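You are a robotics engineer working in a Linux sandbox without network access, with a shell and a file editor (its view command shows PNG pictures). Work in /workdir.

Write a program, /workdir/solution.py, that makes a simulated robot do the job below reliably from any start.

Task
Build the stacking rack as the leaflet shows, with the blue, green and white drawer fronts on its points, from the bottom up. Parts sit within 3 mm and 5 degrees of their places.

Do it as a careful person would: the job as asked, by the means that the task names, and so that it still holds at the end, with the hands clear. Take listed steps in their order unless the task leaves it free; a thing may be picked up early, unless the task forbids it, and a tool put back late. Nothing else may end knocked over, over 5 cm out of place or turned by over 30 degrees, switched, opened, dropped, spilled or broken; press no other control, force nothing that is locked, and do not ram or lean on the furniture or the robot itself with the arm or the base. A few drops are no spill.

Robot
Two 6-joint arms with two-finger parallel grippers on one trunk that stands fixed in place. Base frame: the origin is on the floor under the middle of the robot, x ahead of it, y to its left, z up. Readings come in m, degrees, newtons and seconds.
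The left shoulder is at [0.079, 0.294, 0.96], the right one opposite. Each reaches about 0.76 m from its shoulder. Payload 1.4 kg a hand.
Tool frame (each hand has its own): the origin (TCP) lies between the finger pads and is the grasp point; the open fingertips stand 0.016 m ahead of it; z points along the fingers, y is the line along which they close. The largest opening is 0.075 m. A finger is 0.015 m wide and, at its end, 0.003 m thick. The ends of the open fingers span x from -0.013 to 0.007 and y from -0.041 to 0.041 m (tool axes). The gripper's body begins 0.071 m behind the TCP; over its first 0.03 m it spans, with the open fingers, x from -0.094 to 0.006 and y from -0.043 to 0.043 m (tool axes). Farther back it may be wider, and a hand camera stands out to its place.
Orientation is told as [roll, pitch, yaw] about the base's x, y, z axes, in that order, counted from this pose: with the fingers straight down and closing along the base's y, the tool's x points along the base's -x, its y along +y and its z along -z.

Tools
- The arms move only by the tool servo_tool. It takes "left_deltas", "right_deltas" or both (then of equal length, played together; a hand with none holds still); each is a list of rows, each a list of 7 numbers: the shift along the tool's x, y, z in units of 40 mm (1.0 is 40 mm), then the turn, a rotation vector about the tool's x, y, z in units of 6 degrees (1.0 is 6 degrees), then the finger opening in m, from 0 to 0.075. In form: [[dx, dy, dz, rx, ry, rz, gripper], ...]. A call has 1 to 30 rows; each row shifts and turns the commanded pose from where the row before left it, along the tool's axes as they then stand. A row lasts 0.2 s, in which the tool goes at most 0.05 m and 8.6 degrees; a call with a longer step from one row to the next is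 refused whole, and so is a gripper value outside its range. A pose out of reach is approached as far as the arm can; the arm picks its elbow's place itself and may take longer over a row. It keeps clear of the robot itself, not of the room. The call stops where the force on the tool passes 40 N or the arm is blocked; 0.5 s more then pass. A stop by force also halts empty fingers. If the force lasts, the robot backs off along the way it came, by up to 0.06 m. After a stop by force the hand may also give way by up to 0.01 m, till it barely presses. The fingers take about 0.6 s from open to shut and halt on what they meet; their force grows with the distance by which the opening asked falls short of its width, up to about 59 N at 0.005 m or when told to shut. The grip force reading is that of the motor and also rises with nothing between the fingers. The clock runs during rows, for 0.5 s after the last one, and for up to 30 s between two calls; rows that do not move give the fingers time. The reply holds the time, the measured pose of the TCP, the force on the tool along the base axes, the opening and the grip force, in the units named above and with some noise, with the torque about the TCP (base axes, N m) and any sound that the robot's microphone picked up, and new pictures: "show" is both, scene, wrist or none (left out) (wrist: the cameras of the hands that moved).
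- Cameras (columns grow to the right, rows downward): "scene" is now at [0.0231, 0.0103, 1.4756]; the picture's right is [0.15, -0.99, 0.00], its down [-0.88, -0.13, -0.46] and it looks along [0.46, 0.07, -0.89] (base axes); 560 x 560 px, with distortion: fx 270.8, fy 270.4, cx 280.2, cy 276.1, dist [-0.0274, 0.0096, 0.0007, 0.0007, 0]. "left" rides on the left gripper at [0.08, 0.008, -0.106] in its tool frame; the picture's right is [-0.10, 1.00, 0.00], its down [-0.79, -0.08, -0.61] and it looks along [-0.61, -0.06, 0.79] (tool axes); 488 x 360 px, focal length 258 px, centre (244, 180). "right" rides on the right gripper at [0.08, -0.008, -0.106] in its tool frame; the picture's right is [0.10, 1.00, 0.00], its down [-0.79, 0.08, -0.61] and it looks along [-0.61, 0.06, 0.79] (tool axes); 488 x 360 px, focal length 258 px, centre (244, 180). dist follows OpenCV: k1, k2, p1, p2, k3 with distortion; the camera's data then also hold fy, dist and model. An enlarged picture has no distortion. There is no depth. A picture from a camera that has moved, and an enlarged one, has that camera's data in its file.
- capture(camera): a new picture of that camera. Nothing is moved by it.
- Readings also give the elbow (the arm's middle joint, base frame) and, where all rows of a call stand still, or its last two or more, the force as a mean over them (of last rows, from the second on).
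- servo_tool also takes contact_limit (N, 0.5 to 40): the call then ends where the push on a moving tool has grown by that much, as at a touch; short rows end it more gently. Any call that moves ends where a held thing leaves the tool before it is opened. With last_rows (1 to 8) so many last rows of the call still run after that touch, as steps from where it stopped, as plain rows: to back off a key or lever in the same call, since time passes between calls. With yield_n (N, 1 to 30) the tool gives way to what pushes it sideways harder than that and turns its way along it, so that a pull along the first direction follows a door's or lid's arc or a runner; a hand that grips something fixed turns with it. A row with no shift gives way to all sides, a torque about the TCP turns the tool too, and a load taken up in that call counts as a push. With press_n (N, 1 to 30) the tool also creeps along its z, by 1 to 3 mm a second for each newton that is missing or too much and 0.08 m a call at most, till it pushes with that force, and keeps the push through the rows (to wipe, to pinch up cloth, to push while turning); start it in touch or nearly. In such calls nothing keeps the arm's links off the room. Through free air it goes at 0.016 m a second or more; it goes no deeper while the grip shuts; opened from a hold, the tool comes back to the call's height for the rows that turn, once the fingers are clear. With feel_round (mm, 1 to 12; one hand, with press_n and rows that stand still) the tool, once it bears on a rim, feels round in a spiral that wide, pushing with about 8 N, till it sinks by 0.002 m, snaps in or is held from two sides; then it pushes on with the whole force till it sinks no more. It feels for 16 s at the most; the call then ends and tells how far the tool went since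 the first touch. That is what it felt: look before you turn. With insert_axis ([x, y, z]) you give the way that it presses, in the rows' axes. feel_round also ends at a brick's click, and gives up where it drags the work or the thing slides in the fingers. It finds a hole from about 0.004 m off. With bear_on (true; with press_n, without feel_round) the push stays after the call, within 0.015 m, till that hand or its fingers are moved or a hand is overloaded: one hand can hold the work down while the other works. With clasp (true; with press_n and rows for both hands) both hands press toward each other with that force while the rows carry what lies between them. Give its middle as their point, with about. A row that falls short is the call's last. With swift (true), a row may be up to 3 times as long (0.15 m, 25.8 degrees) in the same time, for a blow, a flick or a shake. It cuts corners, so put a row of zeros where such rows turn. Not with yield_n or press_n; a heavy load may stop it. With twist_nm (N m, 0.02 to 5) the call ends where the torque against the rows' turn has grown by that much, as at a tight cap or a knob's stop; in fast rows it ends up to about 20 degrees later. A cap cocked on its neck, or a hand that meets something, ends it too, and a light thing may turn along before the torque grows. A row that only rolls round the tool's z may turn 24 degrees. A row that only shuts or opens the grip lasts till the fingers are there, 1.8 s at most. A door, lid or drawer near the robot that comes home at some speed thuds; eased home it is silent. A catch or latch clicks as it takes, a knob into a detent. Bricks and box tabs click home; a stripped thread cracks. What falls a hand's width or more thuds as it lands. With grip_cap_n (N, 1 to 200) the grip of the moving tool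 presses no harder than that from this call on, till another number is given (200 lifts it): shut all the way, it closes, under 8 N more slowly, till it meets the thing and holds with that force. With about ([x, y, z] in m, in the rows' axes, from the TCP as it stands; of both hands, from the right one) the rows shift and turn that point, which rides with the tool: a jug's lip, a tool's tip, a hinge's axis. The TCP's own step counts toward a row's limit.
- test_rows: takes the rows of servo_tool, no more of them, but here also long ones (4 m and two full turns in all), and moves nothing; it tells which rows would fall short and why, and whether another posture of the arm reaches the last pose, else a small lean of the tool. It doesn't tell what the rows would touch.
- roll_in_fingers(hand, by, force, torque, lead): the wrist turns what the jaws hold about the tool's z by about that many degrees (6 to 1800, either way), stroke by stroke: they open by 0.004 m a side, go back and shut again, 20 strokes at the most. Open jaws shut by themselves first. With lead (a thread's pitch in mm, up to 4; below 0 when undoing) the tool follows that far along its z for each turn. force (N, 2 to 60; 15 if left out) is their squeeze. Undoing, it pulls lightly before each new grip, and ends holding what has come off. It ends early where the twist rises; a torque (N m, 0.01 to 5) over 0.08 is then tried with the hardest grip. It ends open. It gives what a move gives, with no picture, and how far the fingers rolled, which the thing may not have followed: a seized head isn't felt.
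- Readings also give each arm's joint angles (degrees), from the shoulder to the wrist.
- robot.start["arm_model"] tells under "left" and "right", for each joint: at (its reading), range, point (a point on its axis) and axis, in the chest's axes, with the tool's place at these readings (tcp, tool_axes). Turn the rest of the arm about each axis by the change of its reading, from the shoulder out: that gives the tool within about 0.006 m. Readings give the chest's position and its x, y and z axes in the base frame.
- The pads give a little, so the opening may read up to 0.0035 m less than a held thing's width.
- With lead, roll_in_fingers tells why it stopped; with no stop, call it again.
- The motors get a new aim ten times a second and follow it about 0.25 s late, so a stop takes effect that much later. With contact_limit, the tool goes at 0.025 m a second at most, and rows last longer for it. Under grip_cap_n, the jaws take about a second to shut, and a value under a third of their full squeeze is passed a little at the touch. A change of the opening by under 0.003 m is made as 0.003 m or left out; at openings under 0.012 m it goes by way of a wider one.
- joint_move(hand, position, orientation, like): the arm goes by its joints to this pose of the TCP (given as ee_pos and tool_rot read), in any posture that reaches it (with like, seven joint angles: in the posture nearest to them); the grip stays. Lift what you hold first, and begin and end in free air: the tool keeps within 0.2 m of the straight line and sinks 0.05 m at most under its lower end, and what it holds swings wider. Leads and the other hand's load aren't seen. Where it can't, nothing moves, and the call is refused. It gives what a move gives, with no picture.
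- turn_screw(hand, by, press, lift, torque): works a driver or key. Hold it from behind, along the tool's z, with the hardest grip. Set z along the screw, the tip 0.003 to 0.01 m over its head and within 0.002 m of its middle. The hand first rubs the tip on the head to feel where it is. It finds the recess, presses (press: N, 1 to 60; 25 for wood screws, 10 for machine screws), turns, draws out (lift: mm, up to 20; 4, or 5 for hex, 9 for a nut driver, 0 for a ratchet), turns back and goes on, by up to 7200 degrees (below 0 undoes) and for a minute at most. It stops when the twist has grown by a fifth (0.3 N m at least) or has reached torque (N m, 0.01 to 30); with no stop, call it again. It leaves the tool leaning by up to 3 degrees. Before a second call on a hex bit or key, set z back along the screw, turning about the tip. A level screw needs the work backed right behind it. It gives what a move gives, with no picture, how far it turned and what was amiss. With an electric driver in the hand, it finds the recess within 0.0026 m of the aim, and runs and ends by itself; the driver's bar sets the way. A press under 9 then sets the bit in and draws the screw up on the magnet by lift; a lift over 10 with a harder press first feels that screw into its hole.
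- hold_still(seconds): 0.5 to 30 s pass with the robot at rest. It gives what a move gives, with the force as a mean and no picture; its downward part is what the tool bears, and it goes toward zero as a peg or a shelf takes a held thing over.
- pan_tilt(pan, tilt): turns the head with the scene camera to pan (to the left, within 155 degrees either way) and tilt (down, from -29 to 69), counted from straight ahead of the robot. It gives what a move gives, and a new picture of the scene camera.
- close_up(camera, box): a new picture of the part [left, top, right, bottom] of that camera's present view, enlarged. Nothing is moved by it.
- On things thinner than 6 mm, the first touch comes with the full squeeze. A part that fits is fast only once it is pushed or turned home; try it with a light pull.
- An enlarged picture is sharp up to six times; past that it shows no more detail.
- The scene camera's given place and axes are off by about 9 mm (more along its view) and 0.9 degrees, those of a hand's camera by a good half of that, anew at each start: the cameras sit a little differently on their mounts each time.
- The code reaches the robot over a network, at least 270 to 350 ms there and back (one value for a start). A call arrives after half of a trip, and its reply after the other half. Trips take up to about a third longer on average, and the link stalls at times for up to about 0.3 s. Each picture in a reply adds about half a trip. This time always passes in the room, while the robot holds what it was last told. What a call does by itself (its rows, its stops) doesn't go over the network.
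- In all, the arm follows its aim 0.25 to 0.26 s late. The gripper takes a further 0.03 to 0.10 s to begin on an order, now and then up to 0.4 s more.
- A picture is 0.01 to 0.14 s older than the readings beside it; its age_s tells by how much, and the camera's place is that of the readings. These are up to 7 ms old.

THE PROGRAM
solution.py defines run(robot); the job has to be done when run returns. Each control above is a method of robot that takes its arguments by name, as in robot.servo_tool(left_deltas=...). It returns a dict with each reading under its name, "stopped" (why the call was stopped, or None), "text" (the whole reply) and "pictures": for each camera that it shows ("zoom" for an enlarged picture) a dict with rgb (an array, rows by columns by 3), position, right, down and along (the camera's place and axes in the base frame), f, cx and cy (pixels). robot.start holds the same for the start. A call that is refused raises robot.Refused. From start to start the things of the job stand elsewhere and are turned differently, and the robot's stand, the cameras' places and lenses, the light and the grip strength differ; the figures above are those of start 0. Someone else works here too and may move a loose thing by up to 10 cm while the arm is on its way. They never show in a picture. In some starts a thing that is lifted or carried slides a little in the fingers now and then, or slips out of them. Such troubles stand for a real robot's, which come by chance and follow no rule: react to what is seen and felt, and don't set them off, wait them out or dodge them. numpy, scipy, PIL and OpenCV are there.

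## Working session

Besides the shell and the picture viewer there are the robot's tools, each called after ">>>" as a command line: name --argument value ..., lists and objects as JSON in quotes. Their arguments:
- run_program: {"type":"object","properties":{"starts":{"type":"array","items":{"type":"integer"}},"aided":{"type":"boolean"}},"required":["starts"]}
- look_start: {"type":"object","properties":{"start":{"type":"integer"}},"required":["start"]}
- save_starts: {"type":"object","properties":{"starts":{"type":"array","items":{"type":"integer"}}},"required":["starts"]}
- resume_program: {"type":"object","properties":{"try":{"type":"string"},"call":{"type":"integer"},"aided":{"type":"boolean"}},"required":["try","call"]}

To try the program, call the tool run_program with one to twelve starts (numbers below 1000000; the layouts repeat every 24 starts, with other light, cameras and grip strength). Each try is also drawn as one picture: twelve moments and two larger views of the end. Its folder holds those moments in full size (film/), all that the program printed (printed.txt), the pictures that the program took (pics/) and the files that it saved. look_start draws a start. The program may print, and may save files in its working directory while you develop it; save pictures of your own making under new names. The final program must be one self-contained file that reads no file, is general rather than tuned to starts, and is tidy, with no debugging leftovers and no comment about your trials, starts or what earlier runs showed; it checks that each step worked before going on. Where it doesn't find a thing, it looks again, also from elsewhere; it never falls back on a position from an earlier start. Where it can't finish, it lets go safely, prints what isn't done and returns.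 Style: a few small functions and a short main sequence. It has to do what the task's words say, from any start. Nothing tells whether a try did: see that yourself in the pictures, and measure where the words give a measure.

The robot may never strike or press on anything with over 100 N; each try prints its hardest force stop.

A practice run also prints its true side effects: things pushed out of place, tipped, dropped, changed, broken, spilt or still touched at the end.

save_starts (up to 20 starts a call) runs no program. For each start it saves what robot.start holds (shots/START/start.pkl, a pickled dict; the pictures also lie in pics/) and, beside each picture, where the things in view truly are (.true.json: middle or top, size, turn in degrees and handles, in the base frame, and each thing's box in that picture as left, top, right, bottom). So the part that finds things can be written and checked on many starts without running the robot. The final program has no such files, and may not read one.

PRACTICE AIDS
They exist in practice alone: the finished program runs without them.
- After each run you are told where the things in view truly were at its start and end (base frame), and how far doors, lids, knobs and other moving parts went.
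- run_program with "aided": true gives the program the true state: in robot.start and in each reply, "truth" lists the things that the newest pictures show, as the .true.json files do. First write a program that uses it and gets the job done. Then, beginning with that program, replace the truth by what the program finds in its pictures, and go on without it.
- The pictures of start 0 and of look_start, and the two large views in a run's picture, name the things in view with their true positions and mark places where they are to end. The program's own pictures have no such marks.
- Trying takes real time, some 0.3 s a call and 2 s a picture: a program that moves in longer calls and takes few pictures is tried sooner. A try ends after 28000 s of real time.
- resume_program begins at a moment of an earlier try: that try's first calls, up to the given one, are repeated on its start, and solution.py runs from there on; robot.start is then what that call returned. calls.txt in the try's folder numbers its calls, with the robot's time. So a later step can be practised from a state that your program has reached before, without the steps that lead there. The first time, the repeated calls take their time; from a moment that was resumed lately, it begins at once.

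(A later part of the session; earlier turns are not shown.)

```bash
cd /workdir && cat src/h_plan.py src/i_hands.py src/j_job.py; cat dev/x3.py dev/hooks.py dev/build.py dev/replay.py dev/lib.py
```

```text
# ---------------------------------------------------------------- grips and steps

class Grips:
    """The ways to hold a kind of part: tool poses in its axes, widths, and how awkward each is."""

    def __init__(self, rows, symmetry):
        self.poses, self.widths, self.costs = (np.array(column) for column in zip(*rows))
        self.turns = turn(2, np.arange(symmetry) * 2 * np.pi / symmetry)


def grip_row(x, y, floor, heading, pitch, width, cost=0.0, by_tip=False):
    """A grip at (x, y) with the fingertips at the floor's height; by_tip puts the tips there, not the TCP."""
    tool = turn(1, np.pi - pitch * DEG)
    tips = apply(tool, np.array([[6.5, 0, 16], [-5, 0, 16], [0, 0, 16]]))
    lead = by_tip * tips[0 if pitch > 15 else 2, 0]
    pose = shift(x * MM, y * MM, (floor - tips[:, 2].min()) * MM) @ turn(2, heading * DEG) @ shift(-lead * MM) @ tool
    return pose, width * MM, cost + 0.6 * ((pitch - 15) / 40) ** 2


PITCHES = (-40, -25, -10, 0, 10, 18, 26, 34, 42, 48, 54)
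GRIPS = {
    'base': Grips([grip_row(x, y, 23, heading, pitch, 10) for x, y in PINS[:2] for heading in range(0, 360, 20)
                   for pitch in (0, 15, 30, 42, 52)], 2),
    'rail': Grips([*(grip_row(x, 0, 2.5, 0, pitch, 26, (x / 35) ** 2, True) for x in (-66, -45, -20, 0, 20, 45)
                     for pitch in PITCHES),
                   *(grip_row(-28, 0, 12.5, heading, pitch, 11, 4.0, True) for heading in range(-120, 121, 15)
                     for pitch in (20, 35, 45, 54))], 2),
    'tie': Grips([grip_row(x, 0, 4, 0, pitch, 25, ((x + 20) / 40) ** 2, True) for x in (-75, -45, -20, 5, 30)
                  for pitch in PITCHES], 2),
    'post': Grips([grip_row(0, 0, 35, 0, pitch, 22) for pitch in PITCHES], 24),
    'front': Grips([grip_row(0, 0, 22, heading, pitch, 22) for heading in range(0, 180, 15) for pitch in PITCHES[2:]], 2),
}
GAPE = 14 * MM


class Step:
    """One part's place on the rack: its seat in the base's axes, and the pins that it slides onto."""

    def __init__(self, name, x, y, z, heading=0, pins=(), depth=0, drop=0, gape=GAPE):
        self.name, self.seat = name, shift(x * MM, y * MM, z * MM) @ turn(2, heading * DEG)
        self.pins, self.depth, self.drop, self.gape = pins, depth * MM, drop * MM, gape
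        self.part = None


def leaflet():
    """The steps in the leaflet's order, in groups whose own order is free."""
    groups, z, top = [], 18, 48
    for front in FRONTS:
        groups.append([Step('rail', x, 0, z, 90, [(x, -64), (x, 64)], top - z) for x in (-85, 85)])
        groups.append([Step(front, 0, 0, z + 22)])
        if front != FRONTS[-1]:
            groups.append([Step('post', x, y, z + 10, 0, [(x, y)], top - z - 10) for x, y in PINS])
            z, top = z + 72, z + 100
    return [*groups, [Step('tie', 0, y, z + 10, 0, [(-85, y), (85, y)], top - z - 10, 13, 4 * MM) for y in (-64, 64)]]


def grip_costs(arms, part, pose, solids=None, rise=0.02, gape=GAPE, useful=None):
    """How awkward each arm, turn of the part and grip is at the pose; infinite where it can't be."""
    grips, costs = GRIPS[part.kind], []
    tools = pose[..., None, None, :, :] @ grips.turns[:, None] @ grips.poses
    for i, arm in enumerate(arms):
        q = arm.joints(tools)
        room = np.minimum(arm.room(q), arm.room(arm.joints(shift(z=rise) @ tools)) + 2 * DEG)
        cost = np.where(room > 4 * DEG, 2 * np.exp(-np.abs(room) / (6 * DEG)), np.inf)
        if useful is not None:
            cost[..., ~useful[i]] = np.inf
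        for width in np.unique(grips.widths) if solids else ():
            chosen = np.isfinite(cost) & (grips.widths == width)
            cost[chosen] += crowding(arm, q[chosen], width + gape, solids)
        costs.append(cost)
    return np.stack(costs, -3)


def crowding(arm, q, opening, solids):
    """A cost for each posture that grows as things come near the arm; infinite if they are too near."""
    balls = arm.balls(q, opening)
    far = norm(balls[..., :3] - arm.pose(q)[:, None, :3, 3])
    gaps = arm.world.clearance(balls, solids) - np.clip(0.06 * far - 2 * MM, 0, 0.012)
    cost = 12 * (balls[..., 3] * np.exp(-np.abs(gaps) / (5 * MM))).sum(1)
    return np.where(gaps.min(1, initial=1) > 0, cost, np.inf)


# ---------------------------------------------------------------- taking and putting

NUDGED = spread(6, 6, 0.2, 0.1, 0.1, 4)
SLID = spread(6, 1.5, 6, 2, 7, 3)


def in_sight(part, shares):
    return shares.get(part, (0, 0))[0] > 0.45


def approach(arm, tool, height, opening=None):
    """Travels to a place well above the tool pose, and takes a picture there."""
    return arm.travel(arm.allowed(arm.joints(shift(z=height) @ tool), 3 * DEG), opening, show=True)


def reach_for(arm, part, grip, width):
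    """Brings the open fingers round the part."""
    def look(reply):
        if not in_sight(part, arm.look(reply, {part: part.carry(NUDGED, upright(part.pose()))})):
            part.found = False
            raise Trouble(f'the {part.name} is not where it was')

    def miss():
        return (arm.pose() - part.pose() @ grip)[:3, 3]

    look(approach(arm, part.pose() @ grip, 0.07, width + GAPE))
    for learning in (1.0, 0.6, 0.5, 0.5):
        look(arm.hover(shift(z=0.022) @ part.pose() @ grip, learning))
        if learning < 1 and norm(miss()[:2]) < 1.5 * MM or norm(miss() - 0.022 * Z) < 1.5 * MM:
            break
    arm.plumb(part.pose() @ grip, 0.022, 0, 6 * MM)
    extra = 0.0
    for _ in range(3):
        if miss()[2] < 1.2 * MM:
            break
        extra += 0.8 * miss()[2]
        arm.plumb(part.pose() @ grip, 0, -extra, 0.01)


def upright(pose):
    return shift(*pose[:3, 3])


def take(arm, part, grip, width):
    """Grips the part, lifts it, and checks how it sits in the fingers."""
    reach_for(arm, part, grip, width)
    sits = invert(arm.pose()) @ part.pose()
    arm.grip(0.0)
    if not width - 6 * MM < arm.width < width + 4 * MM:
        raise Trouble(f'the fingers missed the {part.name}')
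    sits[1, 3] = invert(grip)[1, 3]
    part.attach(arm, arm.pose() @ sits, spread(1.5, 0.7, 1.5, 1, 1.5, 1.5), arm.pose())
    arm.held = part
    check_hold(arm, arm.rise(0.04))


def check_hold(arm, reply):
    """Looks at the held part, which may have slid, and at everything else in sight."""
    part = arm.held
    arm.world.belief.loosen(part, part.carry(spread(0.3, 0.05, 0.3, 0.05, 0.3, 0.1), arm.pose()))
    shares = arm.look(reply, {part: part.carry(SLID, arm.pose())})
    if arm.width < 3 * MM or not in_sight(part, shares):
        raise Trouble(f'the {part.name} has slipped')


def best_turn(arm, seat, rise, gape):
    """Of the held part's equal poses at the seat, the one that suits the arm best."""
    part = arm.held
    turns = GRIPS[part.kind].turns
    tools = seat @ turns @ invert(part.local)
    q = arm.joints(tools)
    room = np.minimum(arm.room(q), arm.room(arm.joints(shift(z=rise) @ tools)) + 2 * DEG)
    costs = np.where(room > 2 * DEG, 2 * np.exp(-np.abs(room) / (6 * DEG)), np.inf)
    costs += np.minimum(crowding(arm, q, arm.width + gape, arm.world.solids(part)), 20)
    if not np.isfinite(costs.min()):
        raise Trouble(f'the {part.name} cannot be brought to its place as it is held')
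    return turns[costs.argmin()]


def misfit(part, seat):
    """How far the part's ends are from the seat: sideways, and the least and the most in height."""
    half = part.solids[0, 3]
    ends = np.array([[-half, 0, 0], [half, 0, 0]]) * 0.8
    misses = apply(part.pose(), ends) - apply(seat, ends)
    return norm(misses[:, :2]).max(), misses[:, 2].min(), misses[:, 2].max()


def put(arm, find_seat, depth=0.0, drop=0.0, gape=GAPE, tolerance=1.0 * MM):
    """Lowers the held part onto its seat; the last depth is on pins, the last drop it slides by itself."""
    part, above = arm.held, depth + 6 * MM
    twist = best_turn(arm, shift(z=drop) @ find_seat(), above - drop, gape)

    def seat():
        return find_seat() @ twist

    def tool():
        return seat() @ invert(part.local)

    check_hold(arm, approach(arm, tool(), above + 0.03))
    for _ in range(4):
        for learning in (1.0, 0.6, 0.5, 0.4, 0.4, 0.4):
            check_hold(arm, arm.hover(shift(z=above) @ tool(), learning))
            if learning < 1 and misfit(part, seat())[0] < tolerance:
                break
        check_hold(arm, arm.plumb(tool(), above, drop - (0 if drop else 2.5 * MM), 3 * MM, show=True))
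        if misfit(part, seat())[2] < max(depth - 5 * MM, drop + 2.5 * MM):
            return seat()
        check_hold(arm, arm.rise(0.01))
    raise Trouble(f'the {part.name} does not go home')


def release(arm, parent, pose, cov, gape=GAPE):
    """Opens the fingers and draws them up; the part is then expected at the pose."""
    part = arm.held
    arm.grip(arm.width + gape + 2 * MM)
    arm.held = None
    part.attach(parent, pose, cov, upright(pose))
    return arm.rise(0.055)


# ---------------------------------------------------------------- the job

# Postures for learning an arm's errors: turn aside, distance, height, pitch, side tilt, roll.
SIGHTS = [(0, 0.30, 0.24, 0, 0, 0), (-20, 0.38, 0.19, 10, 15, 45), (20, 0.38, 0.19, 10, -15, -45),
          (0, 0.48, 0.17, 25, 0, 0), (0, 0.28, 0.15, 20, 0, 0)]


class Job:
    def __init__(self, robot):
        self.robot, self.world, self.head = robot, World(), None
        self.arms = [Arm(robot, self.world, side) for side in ('left', 'right')]

    def park(self, *but):
        for arm in self.arms:
            if arm not in but and np.abs(arm.q - arm.home).max() > 8 * DEG:
                arm.travel(arm.home)

    def first_survey(self):
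        self.park()
        self.robot.pan_tilt(pan=12, tilt=57)
        view = head_view(self.robot, self.world)
        self.head = view.camera
        for name in LOOKS:
            if name == 'post':
                map_table(self.world, view)
            detect(self.world, view, name)
        return view

    def calibrate(self, arm):
        """Looks at the parts from several postures, which tells the arm's and its camera's errors."""
        places = np.array([part.pose()[:2, 3] for part in self.world.known()]) - arm.linkage.hub[:2]
        ahead = np.arctan2(*(places / norm(places)[:, None] ** 4).sum(0)[::-1])
        self.park(arm)
        for aside, distance, height, pitch, tilt, roll in SIGHTS:
            pose = (shift(*arm.linkage.hub[:2], self.world.table.pose()[2, 3] + height) @ turn(2, ahead + aside * DEG)
                    @ shift(distance) @ turn(1, np.pi - pitch * DEG) @ turn(0, tilt * DEG) @ turn(2, roll * DEG))
            arm.look(arm.travel(arm.joints(pose), show=True), limit=0.7)

    def seat(self, step):
        """The step's seat, shifted to where its pins truly stand."""
        pose = self.world.base.pose()
        seat = step.seat
        if step.pins:
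            tips = np.array([self.tips[pin]()[:2] for pin in step.pins])
            seat = shift(*(tips.mean(0) - seat[:2, 3])) @ seat
            if len(tips) == 2:
                along = invert(seat)[:2, :2] @ (tips[1] - tips[0])
                seat = seat @ turn(2, np.arctan(along[1] / along[0]))
        return pose @ seat
_mis=misfit
def misfit(part,seat):
    r=_mis(part,seat); d=to_step(invert(seat)@part.pose()); log('  misfit',(np.array(r)/MM).round(1),(d/[MM,MM,MM,DEG,DEG,DEG]).round(1),'F',Rec.me.last.get('left_force')); return r
def run(robot):
    robot=Rec(robot); job=Job(robot); w=job.world
    view=job.first_survey(); log('missing',[p.name for p in w.parts if not p.found])
    for arm in job.arms[::-1]: job.calibrate(arm)
    _pk.dump([(p.name,p.pose()) for p in w.known()],open('layout.pkl','wb')); np.savez_compressed('maps.npz',inland=w.inland,leeway=w.leeway)
    job.tips={p:(lambda p=p:np.array([*p,48])*MM) for p in PINS}
    for group in leaflet()[:4]:
        for step in sorted(group,key=lambda s:-(w.base.pose()@s.seat)[0,3]):
            best=(np.inf,)
            for part in w.loose():
                if part.name!=step.name: continue
                a=grip_costs(job.arms,part,part.pose(),w.solids()); b=grip_costs(job.arms,part,job.seat(step),w.solids(part),step.depth+0.014)
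                c=a+b.min(1,keepdims=True)+GRIPS[part.kind].costs; i=np.unravel_index(c.argmin(),c.shape)
                if c[i]<best[0]: best=(c[i],part,i)
            if not np.isfinite(best[0]): log('no way for',step.name); continue
            _,part,(a,t,g)=best; G=GRIPS[part.kind]; arm=job.arms[a]; log('TAKE',tag(part),arm.side,best[0],g)
            job.park(arm)
            take(arm,part,G.turns[t]@G.poses[g],G.widths[g]); log('width',arm.width)
            seat=put(arm,lambda:job.seat(step),step.depth)
            r=release(arm,w.base,seat,spread(0.7,0.7,0.7,0.5,0.5,0.5)); arm.look(r,{part:spread(2,2,6,2,2,2)})
            log('PLACED',tag(part),(to_step(invert(w.base.pose()@step.seat)@part.pose())/[MM,MM,MM,DEG,DEG,DEG]).round(1))
            if part.kind=='post': job.tips[step.pins[0]]=lambda part=part:apply(part.local,np.array([[0,0,.09]]))[0]


# ======================= development hooks
import pickle as _pk, time as _tm, os as _os, traceback as _tb
np.set_printoptions(precision=2, suppress=True, linewidth=200)
_LOG = open('dev.log', 'w') if not globals().get('REPLAY') else None
def log(*a):
    print('[%d]' % Rec.n, *a, file=_LOG, flush=True)
class Rec:
    n = 0
    def __init__(s, robot):
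        s._r = robot; s.start = robot.start; s.Refused = robot.Refused; s.truth = robot.start.get('truth')
        s._f = open('calls.pkl', 'wb') if not globals().get('REPLAY') else None
        s._save('start', {}, robot.start); Rec.me = s
    def _save(s, name, k, r):
        if s._f:
            r = dict(r)
            if 'pictures' in r: r['pictures'] = {c: {a: b for a, b in p.items() if a != 'rgb'} for c, p in r['pictures'].items()}
            _pk.dump((name, k, r), s._f); s._f.flush()
    def __getattr__(s, name):
        def f(**k):
            r = getattr(s._r, name)(**k); Rec.n += 1; s._save(name, k, r); s.last = r
            if r.get('truth'): s.truth = r['truth']
            if r.get('stopped') or 'sound' in r.get('text', ''): log('STOP/SOUND', r.get('stopped'), [l for l in r['text'].split('\n') if 'sound' in l])
            return r
        return f
_observe = World.observe
def observe(self, view, balls=NO_BALLS, doubts=(), limit=0.5):
    before = view.camera.pose(); held = [p for p in self.known() if isinstance(p.parent, Arm)]; hb = [p.local for p in held]
    out = _observe(self, view, balls, doubts, limit); d = to_step(invert(before) @ view.camera.pose())
    log('  see cam%.1fmm/%.2f' % (norm(d[:3]) / MM, norm(d[3:]) / DEG), ' '.join('%s%s:%.2f/%d' % ('*' * (p in doubts), tag(p), *s) for p, s in out.items()),
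        *['inhand %s' % (to_step(invert(b) @ p.local) / [MM, MM, MM, DEG, DEG, DEG]).round(1) for p, b in zip(held, hb)])
    if globals().get('ON_VIEW'): ON_VIEW(self, view, balls, out)
    return out
World.observe = observe
def tag(p): return p.name[:2] + str(p.slot.start // 6 - 1)
import sys
from lib import source
s=source()
for f in sys.argv[1:]: s+=open('/workdir/dev/'+f).read()
open('/workdir/solution.py','w').write(s)
"""replay.py RUN [experiment files] ; env SHOW=call numbers, QUIET"""
from lib import *
import numpy as np
class End(BaseException): pass
class Fake:
    class Refused(Exception): pass
    def __init__(s,d):
        s.d=d;f=open(d+'/calls.pkl','rb');s.calls=[]
        try:
            while 1: s.calls.append(pickle.load(f))
        except (EOFError,pickle.UnpicklingError): pass
        s.n=0;s.start=s.get(0);s.strict=True
    def get(s,n):
        r=dict(s.calls[n][2])
        if r.get('pictures'):
            r['pictures']={c:dict(p,rgb=np.array(Image.open(f'{s.d}/pics/{n:03d}_{c}.png').convert('RGB'))) for c,p in r['pictures'].items()}
        return r
    def __getattr__(s,name):
        def f(**k):
            s.n+=1
            if s.n>=len(s.calls) or s.n>int(os.environ.get('UPTO',1e9)): raise End
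            if s.calls[s.n][0]!=name or set(k)!=set(s.calls[s.n][1]) or k.get('show')!=s.calls[s.n][1].get('show'): print('DIVERGED at',s.n,name,s.calls[s.n][0]); raise End
            return s.get(s.n)
        return f
def replay(run,src=None,on_view=None,quiet=False):
    d=glob.glob(f'/workdir/runs/{run}')[0]; G={'REPLAY':True,'ON_VIEW':on_view and (lambda *a:on_view(G,*a))}
    exec(compile(src or open(d+'/solution.py').read(),'solution.py','exec'),G)
    if quiet: G['log']=lambda *a:None
    try: G['run'](Fake(d))
    except End: pass
    return G
if __name__=='__main__':
    show=[int(x) for x in os.environ.get('SHOW','').split()];ims=[];lab=[]
    if show: os.environ.setdefault('UPTO',str(max(show)))
    def on_view(G,world,view,balls,out):
        if G['Rec'].n in show: ims.append(overlay(G,world,view,balls,float(os.environ.get('SC',1.6)) if view.size[0]<600 else 1,out));lab.append(G['Rec'].n)
    src=source()+''.join(open('/workdir/dev/'+f).read() for f in sys.argv[2:]) if len(sys.argv)>2 else None
    replay(sys.argv[1],src,on_view,bool(os.environ.get('QUIET',show)))
    if ims: mont(ims,'/workdir/v/a.png',min(len(ims),int(os.environ.get('COLS',2))),1,lab)
import sys,json,pickle,glob,time,os
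sys.path.insert(0,'/workdir/dev')
def source(upto='z'):
    return ''.join(open(f).read() for f in sorted(glob.glob('/workdir/src/*.py')) if os.path.basename(f)[0]<=upto)
from PIL import Image
def load(png):
    d=json.load(open(png[:-4]+'.json')); import numpy as np
    d={k:(np.array(v) if isinstance(v,list) else v) for k,v in d.items()}
    d['rgb']=np.array(Image.open(png).convert('RGB')); return d
from mont import mont
def overlay(G,world,view,balls=None,scale=2,shares=None):
    import cv2,numpy as np
    im=cv2.resize(view.rgb,None,fx=scale,fy=scale,interpolation=cv2.INTER_CUBIC); S=world.solids()
    for part in world.known():
        P,T=view.outline(part,part.pose(),S,G['NO_BALLS'] if balls is None else balls)
        if not len(P): continue
        uv,n,_=view.linearise(part.pose(),P,T); m=view.nearest_edges(uv,n,2)
        for u,e in zip(uv,m): cv2.circle(im,tuple(int(x) for x in ((u+.5)*scale-.5)*16),14,(0,255,0) if abs(e)<1 else (255,0,0),-1,cv2.LINE_AA,4)
        if shares and part in shares: cv2.putText(im,'%.2f'%shares[part][0],tuple(int(x) for x in uv.mean(0)*scale),0,0.45,(0,255,255),1,cv2.LINE_AA)
    return im
```

```bash
cd /workdir && ls runs/013_start48 && cut -c1-220 runs/013_start48/dev.log | sed -n 1,260p
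```

```text
calls.pkl
calls.txt
dev.log
film
film.png
layout.pkl
maps.npz
pics
printed.txt
solution.py
[9] missing []
[10]   see cam9.8mm/1.69 ra6:0.73/168 ra8:0.78/140 ra11:0.78/136 ti5:0.96/129 ra9:0.87/123 po17:0.75/98 po16:0.80/97 po13:0.76/96 po19:0.80/96 ti4:0.34/82 ra10:0.72/69 po12:0.78/61 po14:0.29/45 ba0:0.40/27
[11]   see cam10.0mm/0.80 ra9:0.83/126 po14:0.78/102 po15:0.81/100 po18:0.78/100 po12:0.80/91 po13:0.79/35
[12]   see cam6.4mm/0.43 ra11:0.81/196 ra10:0.81/184 ti5:0.95/154 ba0:0.75/135 ti4:0.88/43
[13]   see cam3.8mm/0.27 ra8:0.78/190 ba0:0.69/187 ra10:0.82/187 ra6:0.83/147 ra11:0.76/119 po15:0.75/104 po18:0.73/102 ra7:0.74/59 po12:0.82/55 ti4:0.93/38
[14]   see cam2.2mm/0.33 ra8:0.86/185 ra9:0.85/156 po17:0.82/104 po13:0.68/102 ra11:0.83/97 po16:0.80/95 ra10:0.79/70 po19:0.83/68 ra6:0.44/66 po12:0.67/66 ti5:0.93/46 ti4:0.81/44 po14:0.80/26 ba0:0.31/24 po15:0.54/21
[16]   see cam6.3mm/3.94 ba0:0.82/358 ti4:0.96/198 ra6:0.90/181 ra10:0.82/138 ra7:0.39/137 po16:0.83/99 po19:0.80/97 ti5:0.95/94 po13:0.82/94 ra9:0.81/90 ra11:0.77/90 po17:0.78/87 po14:0.84/85 po12:0.38/63 bl1:0.83/55 gr
[17]   see cam14.6mm/0.80 ra11:0.93/183 ra8:0.94/182 ra9:0.88/114 po19:0.81/102 po15:0.78/98 po16:0.76/98 po17:0.77/98 ra10:0.87/79 po13:0.81/43 po18:0.40/43 ra6:0.95/38 po12:0.20/27
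[18]   see cam7.8mm/0.87 ba0:0.84/352 gr2:0.88/220 wh3:0.87/209 bl1:0.83/150 ra7:0.90/96 ti4:0.88/57 ti5:0.97/19
[19]   see cam3.1mm/0.18 ra6:0.91/187 ra8:0.92/184 ra7:0.82/172 ba0:0.93/128 ra10:0.88/95 po15:0.84/85 ra11:0.86/84 po18:0.94/39
[20]   see cam3.9mm/0.33 ba0:0.87/349 ra10:0.90/203 ti4:0.93/198 ti5:0.90/198 ra11:0.88/150 ra6:0.76/120 po16:0.85/100 po19:0.82/99 ra8:0.67/75 po13:0.81/64 po12:0.89/62 po17:0.86/46 ra7:0.85/42 po14:0.89/42 ra9:0.82/24
[20] TAKE ra10 left 0.602816137867207 39
[21]   see cam2.5mm/0.37 ba0:0.77/231 ra8:0.86/197 ra6:0.89/144 ra11:0.92/103 po15:0.92/69 ra7:0.75/53 po18:0.93/48 ti4:0.95/27 *ra10:0.85/122
[22]   see cam2.2mm/0.22 ra8:0.79/192 ra11:0.78/147 ba0:0.67/141 ra6:0.71/120 po15:0.94/68 ti4:0.71/63 po18:0.97/30 ra7:0.94/15 *ra10:0.84/151
[23]   see cam0.8mm/0.08 ra8:0.80/193 ra11:0.84/145 ba0:0.66/138 ra6:0.74/117 ti4:0.72/70 po15:0.88/68 po18:0.95/30 ra7:0.95/15 *ra10:0.88/151
[26]   see cam1.1mm/0.21 ra8:0.83/197 ba0:0.73/184 ra11:0.83/145 ra6:0.81/95 po15:0.94/68 ti4:0.73/67 po18:0.98/32 *ra10:0.83/136 inhand [-0.7 -0.1  0.2  0.1 -0.2 -0.1]
[26] width 0.0249
[27]   see cam1.6mm/0.41 ba0:0.92/126 ra7:0.86/98 gr2:0.71/95 ra6:0.78/23 bl1:0.92/22 *ra10:0.81/142 inhand [ 0.2 -0.1  0.1 -0.  -0.  -0.1]
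[28]   see cam0.9mm/0.07 ba0:0.87/127 gr2:0.77/90 ra7:0.87/80 bl1:0.72/29 *ra10:0.80/137 inhand [ 0. -0.  0.  0. -0. -0.]
[29]   see cam0.1mm/0.05 ba0:0.89/127 gr2:0.79/90 ra7:0.86/80 bl1:0.75/29 *ra10:0.78/139 inhand [ 0.1  0.   0.   0.  -0.1  0. ]
[29]   misfit [ 0.3 36.  36.4] [ 0.2 -0.2 36.2  0.1 -0.2 -0. ] F [0.6, 0.0, 0.1]
[30]   see cam0.6mm/0.05 ba0:0.87/162 gr2:0.73/90 ra7:0.93/54 bl1:0.57/36 *ra10:0.81/127 inhand [-0.  -0.   0.  -0.1 -0.1  0. ]
[30]   misfit [0.8 2.9 3. ] [ 0.8  0.2  2.9 -0.   0.1 -0. ] F [0.0, 0.2, 4.8]
[32]   see cam1.1mm/0.23 ba0:0.85/193 gr2:0.79/90 ra7:0.86/85 bl1:0.82/26 ra6:0.78/15 *ra10:0.87/120
[32] PLACED ra10 [  -0.5   -0.1    1.6   -1.2   -0.  -179.9]
[32] TAKE ra11 left 0.6020919928689161 39
[33]   see cam1.5mm/0.39 ra6:0.81/150 ba0:0.70/124 ra8:0.89/123 po16:0.86/105 po13:0.89/88 po12:0.85/74 po18:0.78/62 po14:0.92/51 ra7:0.60/49 po15:0.85/40 po19:0.92/28 po17:0.94/26 ti4:0.89/25 *ra11:0.83/124
[34]   see cam0.3mm/0.14 po16:0.88/90 ra8:0.88/82 ba0:0.66/81 ra6:0.69/68 po13:0.84/58 po18:0.86/56 po14:0.97/45 ra7:0.59/37 po12:0.96/27 po15:0.40/20 ti4:0.55/17 *ra11:0.84/151
[40]   see cam1.4mm/0.13 ra6:0.84/134 po16:0.82/102 ra8:0.82/100 ba0:0.67/95 po13:0.88/68 po18:0.94/66 po15:0.87/54 ra7:0.66/46 po14:0.98/45 po12:0.95/40 ti4:0.72/30 *ra11:0.82/140 inhand [ 1.3  0.1  0.5 -0.   0.1  0.1]
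[40] width 0.0249
[41]   see cam1.2mm/0.18 ra6:0.90/190 ba0:0.90/105 ra10:0.83/62 ra7:0.67/48 *ra11:0.83/139 inhand [ 0.1  0.   0.1  0.  -0.  -0. ]
[42]   see cam0.6mm/0.11 ra6:0.92/190 ba0:0.89/93 ra10:0.79/44 *ra11:0.81/139 inhand [-0.1 -0.  -0.  -0.1  0.1 -0. ]
[43]   see cam0.4mm/0.08 ra6:0.91/190 ba0:0.87/95 ra10:0.80/46 *ra11:0.82/139 inhand [-0.1 -0.  -0.1 -0.  -0.   0. ]
[43]   misfit [ 1.1 34.  34. ] [ 0.9  0.5 34.  -0.2 -0.  -0.1] F [-0.5, -0.2, -0.3]
[44]   see cam0.3mm/0.05 ra6:0.91/190 ba0:0.85/101 ra10:0.80/47 *ra11:0.83/139 inhand [-0. -0. -0. -0. -0. -0.]
[44]   misfit [ 1.8 33.6 34.3] [ 1.5 -0.8 34.  -0.2 -0.3 -0. ] F [-0.2, -0.2, -1.2]
[45]   see cam0.4mm/0.08 ra6:0.92/190 ba0:0.89/93 ra10:0.77/44 *ra11:0.82/139 inhand [-0.1 -0.   0.  -0.   0.   0. ]
[45]   misfit [ 0.6 33.8 34. ] [ 0.4 -0.2 33.9  0.1 -0.1  0.1] F [0.5, 0.0, -0.6]
[46]   see cam1.0mm/0.15 ra6:0.89/182 ba0:0.86/125 ra7:0.90/32 ra10:0.70/26 *ra11:0.79/127 inhand [ 0.   0.   0.   0.1 -0.1  0. ]
[46]   misfit [0.5 3.2 3.3] [-0.5 -0.1  3.2  0.3 -0.   0.1] F [-0.6, 0.4, 1.5]
[48]   see cam0.7mm/0.16 ra6:0.89/190 ba0:0.87/169 ra7:0.85/109 ra10:0.83/53 *ra11:0.87/118
[48] PLACED ra11 [-0.5 -0.   1.7 -0.   0.8  0.1]
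[48] TAKE bl1 left 0.5122223558212265 66
[49]   see cam1.8mm/0.55 gr2:0.80/203 ba0:0.66/106 ra10:0.77/61 *bl1:0.85/189
[50]   see cam0.4mm/0.14 gr2:0.85/162 ba0:0.62/60 ra10:0.64/19 *bl1:0.75/233
[51]   see cam0.3mm/0.04 gr2:0.83/161 ba0:0.65/62 ra10:0.69/20 *bl1:0.74/236
[57]   see cam2.1mm/0.11 gr2:0.95/105 ba0:0.66/72 ra10:0.73/37 *bl1:0.80/207 inhand [-0.5  0.9 -0.3  1.   0.2  0.1]
[57] width 0.0209
[58]   see cam1.4mm/0.18 ra7:0.90/126 ba0:0.90/53 ra10:0.58/43 ra11:0.79/27 gr2:0.92/26 *bl1:0.77/208 inhand [ 0.1 -0.5 -0.1 -0.  -0.2 -0. ]
[59]   see cam0.6mm/0.16 ra7:0.90/180 ba0:0.83/63 gr2:0.92/43 ra10:0.51/40 ra6:0.88/32 *bl1:0.81/206 inhand [-0.1  0.4 -0.   0.4 -0.  -0. ]
[60]   see cam0.2mm/0.06 ra7:0.89/183 ba0:0.81/72 gr2:0.92/44 ra10:0.54/41 ra6:0.85/33 *bl1:0.83/206 inhand [-0.   0.2  0.1  0.2 -0.   0. ]
[60]   misfit [2.3 2.2 2.4] [-1.4  1.9  2.3  0.6  0.1 -0. ] F [2.3, 0.2, -2.6]
[61]   see cam0.4mm/0.03 ra7:0.89/176 ba0:0.80/56 ra10:0.54/39 gr2:0.92/37 ra6:0.85/32 ra11:0.73/14 *bl1:0.83/206 inhand [-0.   0.1  0.1  0.1 -0.   0. ]
[61]   misfit [1.2 4.3 4.6] [ 0.2  1.2  4.5  0.2 -0.1  0. ] F [2.4, 0.3, -2.2]
[62]   see cam0.2mm/0.06 ra7:0.88/170 ba0:0.80/44 ra10:0.56/39 gr2:0.98/34 ra6:0.75/28 ra11:0.68/14 *bl1:0.82/205 inhand [-0.  0.  0.  0. -0.  0.]
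[62]   misfit [0.8 6.6 6.7] [-0.1  0.7  6.7  0.1  0.   0.1] F [-1.6, 0.0, -3.3]
[63]   see cam0.3mm/0.04 ra7:0.87/177 ba0:0.80/60 gr2:0.89/38 ra10:0.52/38 ra6:0.86/33 *bl1:0.83/205 inhand [ 0.  0.  0.  0. -0.  0.]
[63]   misfit [0.4 1.5 1.5] [ 0.  -0.4  1.5 -0.3  0.   0. ] F [-1.7, 1.0, -2.7]
[65]   see cam1.0mm/0.07 ra7:0.91/191 ba0:0.76/97 gr2:0.81/95 ra6:0.83/71 ra10:0.83/15 *bl1:0.80/184
[65] PLACED bl1 [-0.1 -0.2  0.2  0.6 -0.  -0.2]
[65] TAKE po19 left 0.7740353597843244 7
[66]   see cam3.6mm/0.46 po17:0.75/104 po13:0.81/101 po14:0.90/101 ra8:0.88/97 ti4:0.91/75 po16:0.88/75 po12:0.82/70 po15:0.87/61 ra6:0.75/59 ra11:0.82/55 po18:0.90/54 ra9:0.85/23 *po19:0.89/95
[67]   see cam0.8mm/0.17 po17:0.80/102 po13:0.84/86 po14:0.93/70 ra11:0.88/58 ti4:0.85/49 po16:0.88/47 po18:0.85/43 po15:0.69/29 ra8:0.70/27 ra6:0.68/22 po12:0.87/19 *po19:0.85/100
[68]   see cam0.5mm/0.07 po17:0.84/102 po13:0.84/76 po14:0.96/69 ra11:0.84/58 ti4:0.83/52 po16:0.84/45 po18:0.80/40 po15:0.70/29 ra8:0.71/26 ra6:0.65/21 po12:0.81/18 *po19:0.87/99
[71]   see cam1.9mm/0.13 po17:0.83/104 po13:0.82/75 po14:0.89/75 ti4:0.88/62 ra11:0.87/58 po15:0.90/52 po18:0.86/35 ra6:0.70/31 po16:0.85/28 po12:0.85/26 *po19:0.91/68 inhand [ 0.1  0.3  1.3  0.1 -0.   0. ]
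[71] width 0.0209
[72]   see cam1.3mm/0.36 ra7:0.89/168 ba0:0.88/78 bl1:0.91/58 gr2:0.94/32 *po19:0.85/72 inhand [ 0.  -0.1  0.1 -0.  -0.1 -0. ]
[73]   see cam0.7mm/0.10 ra7:0.89/145 bl1:0.86/63 gr2:0.91/58 *po19:0.84/64 inhand [-0.2 -0.1  0.1 -0.   0.   0. ]
[74]   see cam0.4mm/0.05 ra7:0.90/149 gr2:0.90/63 bl1:0.92/62 ba0:0.75/17 *po19:0.87/68 inhand [-0.1 -0.   0.1 -0.  -0.   0. ]
[74]   misfit [ 1.1 26.1 26.1] [ 0.  -1.1 26.1  0.2  0.2 -0. ] F [-0.9, -0.8, -0.8]
[75]   see cam0.1mm/0.02 ra7:0.88/156 bl1:0.91/61 gr2:0.93/60 ba0:0.74/24 *po19:0.85/68 inhand [ 0.1  0.   0.   0.  -0.1  0. ]
[75]   misfit [ 0.8 28.3 28.3] [ 0.8  0.4 28.3  0.  -0.2  0.1] F [1.6, -0.5, -1.0]
[76]   see cam0.4mm/0.05 ra7:0.88/104 gr2:0.86/72 bl1:0.89/60 *po19:0.83/46 inhand [-0.2 -0.1  0.  -0.1  0.3 -0. ]
[76]   misfit [1.2 3.  3. ] [ 0.9  0.7  3.   0.1 -0.   0. ] F [1.7, -0.9, 2.0]
[78]   see cam0.7mm/0.18 ra7:0.89/168 bl1:0.93/59 ba0:0.93/49 gr2:0.98/40 *po19:0.91/86
[78] PLACED po19 [   0.1   -1.     2.6    0.4    0.8 -105. ]
[78] TAKE po16 left 0.7655840409108896 7
[79]   see cam2.4mm/0.67 ra9:0.82/114 po12:0.85/102 po14:0.87/95 po15:0.88/74 po17:0.85/69 po13:0.96/62 ra8:0.85/61 po18:0.98/52 *po16:0.78/102
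[80]   see cam2.0mm/0.11 ra8:0.76/102 po12:0.83/89 po14:0.89/49 po18:0.98/48 po17:0.84/45 po13:0.95/34 po15:0.89/34 ra9:0.61/18 *po16:0.79/103
[81]   see cam0.7mm/0.12 ra8:0.77/97 po12:0.90/82 po17:0.90/52 po14:0.91/47 po18:0.96/39 po15:0.80/31 po13:0.87/26 *po16:0.76/103
[84]   see cam1.3mm/0.11 ra8:0.77/98 po12:0.89/89 po14:0.92/69 po13:0.88/58 po18:0.95/40 po15:0.91/31 po17:0.94/24 *po16:0.80/71 inhand [ 0.8  0.2  0.7 -0.1 -0.9 -0.4]
[84] width 0.0207
[85]   see cam1.2mm/0.31 ra7:0.90/169 ra6:0.86/146 ba0:0.93/72 bl1:0.97/47 *po16:0.86/73 inhand [-0.   0.1 -0.1 -0.1  0.   0. ]
[86]   see cam0.4mm/0.07 ra7:0.89/144 ra6:0.86/131 bl1:0.93/58 ba0:0.64/16 *po16:0.86/71 inhand [-0.   0.  -0.  -0.1  0.   0. ]
[87]   see cam0.3mm/0.08 ra7:0.88/142 ra6:0.85/127 bl1:0.90/59 *po16:0.83/67 inhand [-0.   0.1  0.   0.   0.   0. ]
[87]   misfit [ 2.3 22.9 22.9] [ 0.3  2.3 22.9  0.4 -0.4 -0. ] F [-0.9, 1.3, -0.5]
[88]   see cam0.1mm/0.02 ra7:0.90/147 ra6:0.84/121 bl1:0.95/56 ba0:0.67/19 *po16:0.85/71 inhand [ 0.  0.  0. -0. -0.  0.]
[88]   misfit [ 1. 26. 26.] [ 1.  -0.5 26.  -0.1 -0.3  0.1] F [0.2, -0.2, -0.2]
[89]   see cam0.3mm/0.05 ra7:0.88/147 ra6:0.84/123 bl1:0.93/56 ba0:0.77/23 *po16:0.85/72 inhand [-0.   0.1  0.  -0.   0.   0. ]
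[89]   misfit [ 1.3 27.2 27.2] [ 0.4 -1.3 27.2 -0.1  0.1  0. ] F [-0.8, 1.2, -0.7]
[90]   see cam0.3mm/0.05 ra7:0.87/143 ra6:0.85/132 bl1:0.93/57 *po16:0.83/67 inhand [-0.   0.2 -0.   0.1  0.   0. ]
[90]   misfit [ 2.  21.8 21.8] [-0.6  1.8 21.8  0.6  0.1  0.1] F [1.5, 0.3, 0.6]
[91]   see cam0.3mm/0.11 ra7:0.90/143 ra6:0.86/124 bl1:0.88/57 *po16:0.80/72 inhand [-0.   0.1  0.   0.   0.   0. ]
[91]   misfit [ 0.8 24.3 24.3] [-0.2  0.7 24.3 -0.   0.2  0.1] F [1.5, -0.6, -0.8]
[92]   see cam0.3mm/0.13 ra7:0.86/123 ra6:0.84/112 bl1:0.93/53 *po16:0.83/48 inhand [-0.   0.2  0.1  0.2  0.  -0. ]
[92]   misfit [0.9 2.9 2.9] [ 0.2 -0.9  2.9 -0.1  0.1  0.1] F [-0.3, 0.1, 2.1]
[94]   see cam0.7mm/0.12 ra7:0.90/145 ra6:0.83/141 bl1:0.95/46 ba0:0.99/44 *po16:0.87/89
[94] PLACED po16 [ 0.1 -0.9  2.4  0.6 -0.2 -0. ]
[94] TAKE po17 left 0.6997676553874043 6
[95]   see cam2.3mm/0.42 ra9:0.89/184 ra8:0.87/168 po15:0.80/88 po13:0.82/78 po14:0.79/71 po12:0.88/53 ra6:0.95/38 *po17:0.85/104
[96]   see cam0.4mm/0.23 ra8:0.91/165 ra9:0.83/165 po13:0.73/61 po14:0.82/51 po15:0.91/42 ra6:0.92/18 po12:0.91/18 *po17:0.83/105
[97]   see cam0.3mm/0.11 ra9:0.80/169 ra8:0.90/162 po13:0.72/61 po14:0.86/51 po15:0.83/40 ra6:0.91/20 po12:0.86/15 *po17:0.82/105
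[98]   see cam0.3mm/0.08 ra8:0.91/164 ra9:0.81/159 po13:0.69/56 po14:0.81/47 po15:0.80/35 ra6:0.95/23 *po17:0.85/104
[99]   see cam0.4mm/0.07 ra8:0.91/165 ra9:0.82/162 po13:0.77/57 po14:0.78/53 po15:0.91/40 ra6:0.96/20 po12:0.92/15 *po17:0.83/105
[103]   see cam1.6mm/0.17 ra9:0.87/182 ra8:0.91/166 po15:0.91/58 po12:0.88/36 ra6:0.94/27 po13:0.84/20 *po17:0.83/78 inhand [ 0.8 -0.7  1.9 -0.1 -0.2  0. ]
[103] width 0.0209
[104]   see cam1.4mm/0.30 bl1:0.81/219 ba0:0.81/149 gr2:0.73/141 ra7:0.85/70 po16:0.85/66 ra11:0.73/51 ra10:0.88/50 ra6:0.86/44 *po17:0.87/77 inhand [ 0.1  0.   0.   0.  -0.1  0.1]
[105]   see cam0.2mm/0.16 bl1:0.81/185 ba0:0.77/149 gr2:0.80/129 ra10:0.83/49 po16:0.89/43 ra11:0.73/42 ra7:0.60/24 po19:0.76/15 *po17:0.85/78 inhand [-0.  -0.  -0.   0.   0.1  0. ]
[106]   see cam0.3mm/0.05 bl1:0.77/189 ba0:0.73/152 gr2:0.85/126 ra10:0.82/48 ra11:0.74/47 po16:0.92/43 ra7:0.56/25 po19:0.85/21 *po17:0.84/78 inhand [-0.  -0.   0.   0.   0.1  0. ]
[106]   misfit [ 1.2 25.8 25.8] [-1.1 -0.3 25.8 -0.   0.2  0.1] F [-0.4, -0.5, 0.4]
[107]   see cam0.2mm/0.05 bl1:0.78/190 ba0:0.78/156 gr2:0.83/126 ra10:0.82/48 ra11:0.77/45 po16:0.90/43 ra7:0.59/27 po19:0.87/18 ra6:0.63/14 *po17:0.84/78 inhand [-0. -0. -0. -0.  0.  0.]
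[107]   misfit [ 0.2 27.  27. ] [-0.1 -0.1 27.  -0.1  0.2  0.1] F [0.9, 0.4, 0.6]
[108]   see cam0.4mm/0.10 bl1:0.70/167 gr2:0.86/119 ba0:0.84/116 po16:0.96/40 ra11:0.65/39 ra10:0.83/37 po19:0.88/27 ti4:0.81/22 *po17:0.82/78 inhand [-0.  0.  0. -0.  0. -0.]
[108]   misfit [0.7 3.2 3.2] [ 0.7 -0.2  3.2 -0.1  0.   0.1] F [-1.0, 0.3, 3.6]
[110]   see cam0.8mm/0.18 bl1:0.85/208 ba0:0.75/146 gr2:0.74/135 po19:0.80/77 po16:0.88/65 ra7:0.79/57 ra11:0.69/54 ra6:0.84/43 ra10:0.80/36 *po17:0.85/94
[110] PLACED po17 [ -0.1  -1.    2.3   0.5   0.6 -60. ]
[110] TAKE po13 left 0.8628348354714532 7
[111]   see cam3.0mm/0.74 ra9:0.86/187 po12:0.88/103 po15:0.86/100 po18:0.86/88 po14:0.87/71 ra8:1.00/16 *po13:0.83/104
[112]   see cam1.1mm/0.24 ra9:0.86/179 po12:0.88/71 po15:0.96/68 po18:0.80/58 po14:0.87/43 *po13:0.82/101
[113]   see cam0.4mm/0.08 ra9:0.86/183 po12:0.91/77 po15:0.94/76 po18:0.81/64 po14:0.79/47 *po13:0.79/102
[117]   see cam1.2mm/0.29 ra9:0.87/187 po12:0.87/100 po15:0.92/82 po18:0.94/65 po14:0.63/20 *po13:0.84/71 inhand [ 0.6 -0.6  2.7 -0.2 -0.6 -0.1]
[117] width 0.0209
[118]   see cam1.1mm/0.27 ra6:0.93/196 bl1:0.73/185 ra8:0.94/65 ra11:0.76/56 ba0:0.79/50 po19:0.88/43 ra7:0.71/33 ra10:0.65/15 *po13:0.89/69 inhand [-0.2  0.1  0.1 -0.   0.  -0. ]
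[119]   see cam0.3mm/0.09 ra6:0.91/196 bl1:0.72/160 ba0:0.83/95 ra8:0.92/56 ra11:0.81/52 po19:0.88/41 ra10:0.46/15 *po13:0.89/68 inhand [-0.1  0.1  0.   0.1  0.1 -0. ]
[120]   see cam0.3mm/0.07 ra6:0.91/196 bl1:0.68/155 ba0:0.80/90 ra11:0.78/52 ra8:0.91/49 po19:0.87/40 ra10:0.57/14 *po13:0.88/68 inhand [-0.1  0.1  0.   0.1  0.1 -0. ]
[120]   misfit [ 1.  25.9 25.9] [ 1.  -0.3 25.9 -0.1 -0.2  0.2] F [1.9, 0.2, 0.4]
[121]   see cam0.4mm/0.14 ra6:0.88/182 bl1:0.70/110 ba0:0.85/102 ra11:0.82/39 po19:0.81/38 ra8:0.67/18 *po13:0.82/68 inhand [-0.   0.1 -0.   0.   0.  -0. ]
[121]   misfit [0.8 3.2 3.2] [-0.  -0.8  3.2 -0.2 -0.2  0.1] F [-1.9, 0.4, 5.3]
[123]   see cam0.3mm/0.06 ra6:0.90/196 bl1:0.70/180 ra8:0.96/61 po16:0.84/55 po19:0.86/43 ra11:0.81/39 ra7:0.83/38 ba0:0.84/19 ra10:0.63/16 *po13:0.83/95
[123] PLACED po13 [ -0.5  -0.7   2.8   0.4   0.2 -45. ]
[123] TAKE ra8 left 0.6331504818149142 40
[124]   see cam3.3mm/0.76 ra6:0.86/186 po15:0.91/89 po12:0.58/77 po18:0.91/77 ra7:0.50/52 *ra8:0.79/125
[125]   see cam1.2mm/0.42 ra6:0.81/162 po18:0.96/70 po15:0.88/59 po12:0.77/41 ra7:0.75/38 *ra8:0.86/155
[126]   see cam0.7mm/0.04 ra6:0.81/166 po18:0.94/70 po15:0.86/58 po12:0.79/46 ra7:0.80/41 *ra8:0.88/154
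[131]   see cam0.8mm/0.18 ra6:0.83/175 po15:0.93/71 po18:0.95/70 po12:0.75/49 ra7:0.80/45 *ra8:0.82/111 inhand [ 0.3  0.1 -0.5 -0.2 -0.1 -0. ]
[131] width 0.0246
[132]   see cam1.2mm/0.19 ra7:0.88/127 po16:0.82/89 bl1:0.83/75 gr2:0.93/54 *ra8:0.80/111 inhand [-0.   0.  -0.1 -0.  -0.1 -0. ]
[133]   see cam0.3mm/0.03 ra7:0.87/108 bl1:0.86/95 po16:0.87/83 gr2:0.86/70 po17:0.87/17 *ra8:0.79/111 inhand [ 0. -0.  0. -0. -0.  0.]
[134]   see cam0.2mm/0.06 ra7:0.88/105 bl1:0.82/100 po16:0.81/83 gr2:0.85/73 po17:0.79/19 *ra8:0.78/111 inhand [ 0. -0.  0. -0. -0.  0.]
[134]   misfit [ 1.1 32.9 32.9] [ 1.   0.1 32.9  0.1  0.   0.2] F [-1.3, -0.5, -0.6]
[135]   see cam0.4mm/0.03 ra7:0.87/106 bl1:0.84/95 po16:0.84/83 gr2:0.86/68 po17:0.88/16 *ra8:0.79/111 inhand [ 0.  0. -0. -0. -0.  0.]
[135]   misfit [ 1.4 34.  34. ] [-1.1 -0.7 34.   0.1 -0.  -0.2] F [-1.6, 0.2, 0.9]
[136]   see cam0.2mm/0.05 ra7:0.88/106 bl1:0.84/102 po16:0.83/83 gr2:0.88/73 po17:0.60/18 *ra8:0.79/111 inhand [ 0.  0.  0.  0. -0.  0.]
[136]   misfit [ 0.8 31.4 32. ] [-0.1  0.8 31.7  0.1 -0.3  0. ] F [-0.1, -0.2, 0.2]
[137]   see cam0.6mm/0.17 bl1:0.77/137 gr2:0.74/90 po16:0.86/65 ra7:0.78/60 po17:0.79/38 po19:0.76/22 *ra8:0.74/101 inhand [ 0.2 -0.   0.1 -0.  -0.4  0. ]
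[137]   misfit [0.2 4.7 5.1] [-0.1  0.1  4.9 -0.1 -0.2  0.1] F [-0.3, 0.7, 3.3]
[139]   see cam0.3mm/0.17 ra7:0.86/127 po16:0.82/89 bl1:0.86/85 gr2:0.96/55 po19:0.68/30 po17:0.88/28 *ra8:0.76/118
[139] PLACED ra8 [-2.7  0.2  2.9 -0.   0.8  0.2]
[139] TAKE ra6 left 4.704998749911686 115
[140]   see cam2.6mm/0.43 ra7:0.80/140 po15:0.88/69 po18:0.95/36 *ra6:0.82/175
[141]   see cam0.8mm/0.08 ra7:0.78/128 po15:0.90/69 po18:0.97/34 ba0:0.74/22 *ra6:0.80/191
[142]   see cam0.8mm/0.07 ra7:0.76/125 po15:0.84/69 po18:0.96/33 ba0:0.70/22 *ra6:0.79/194
```

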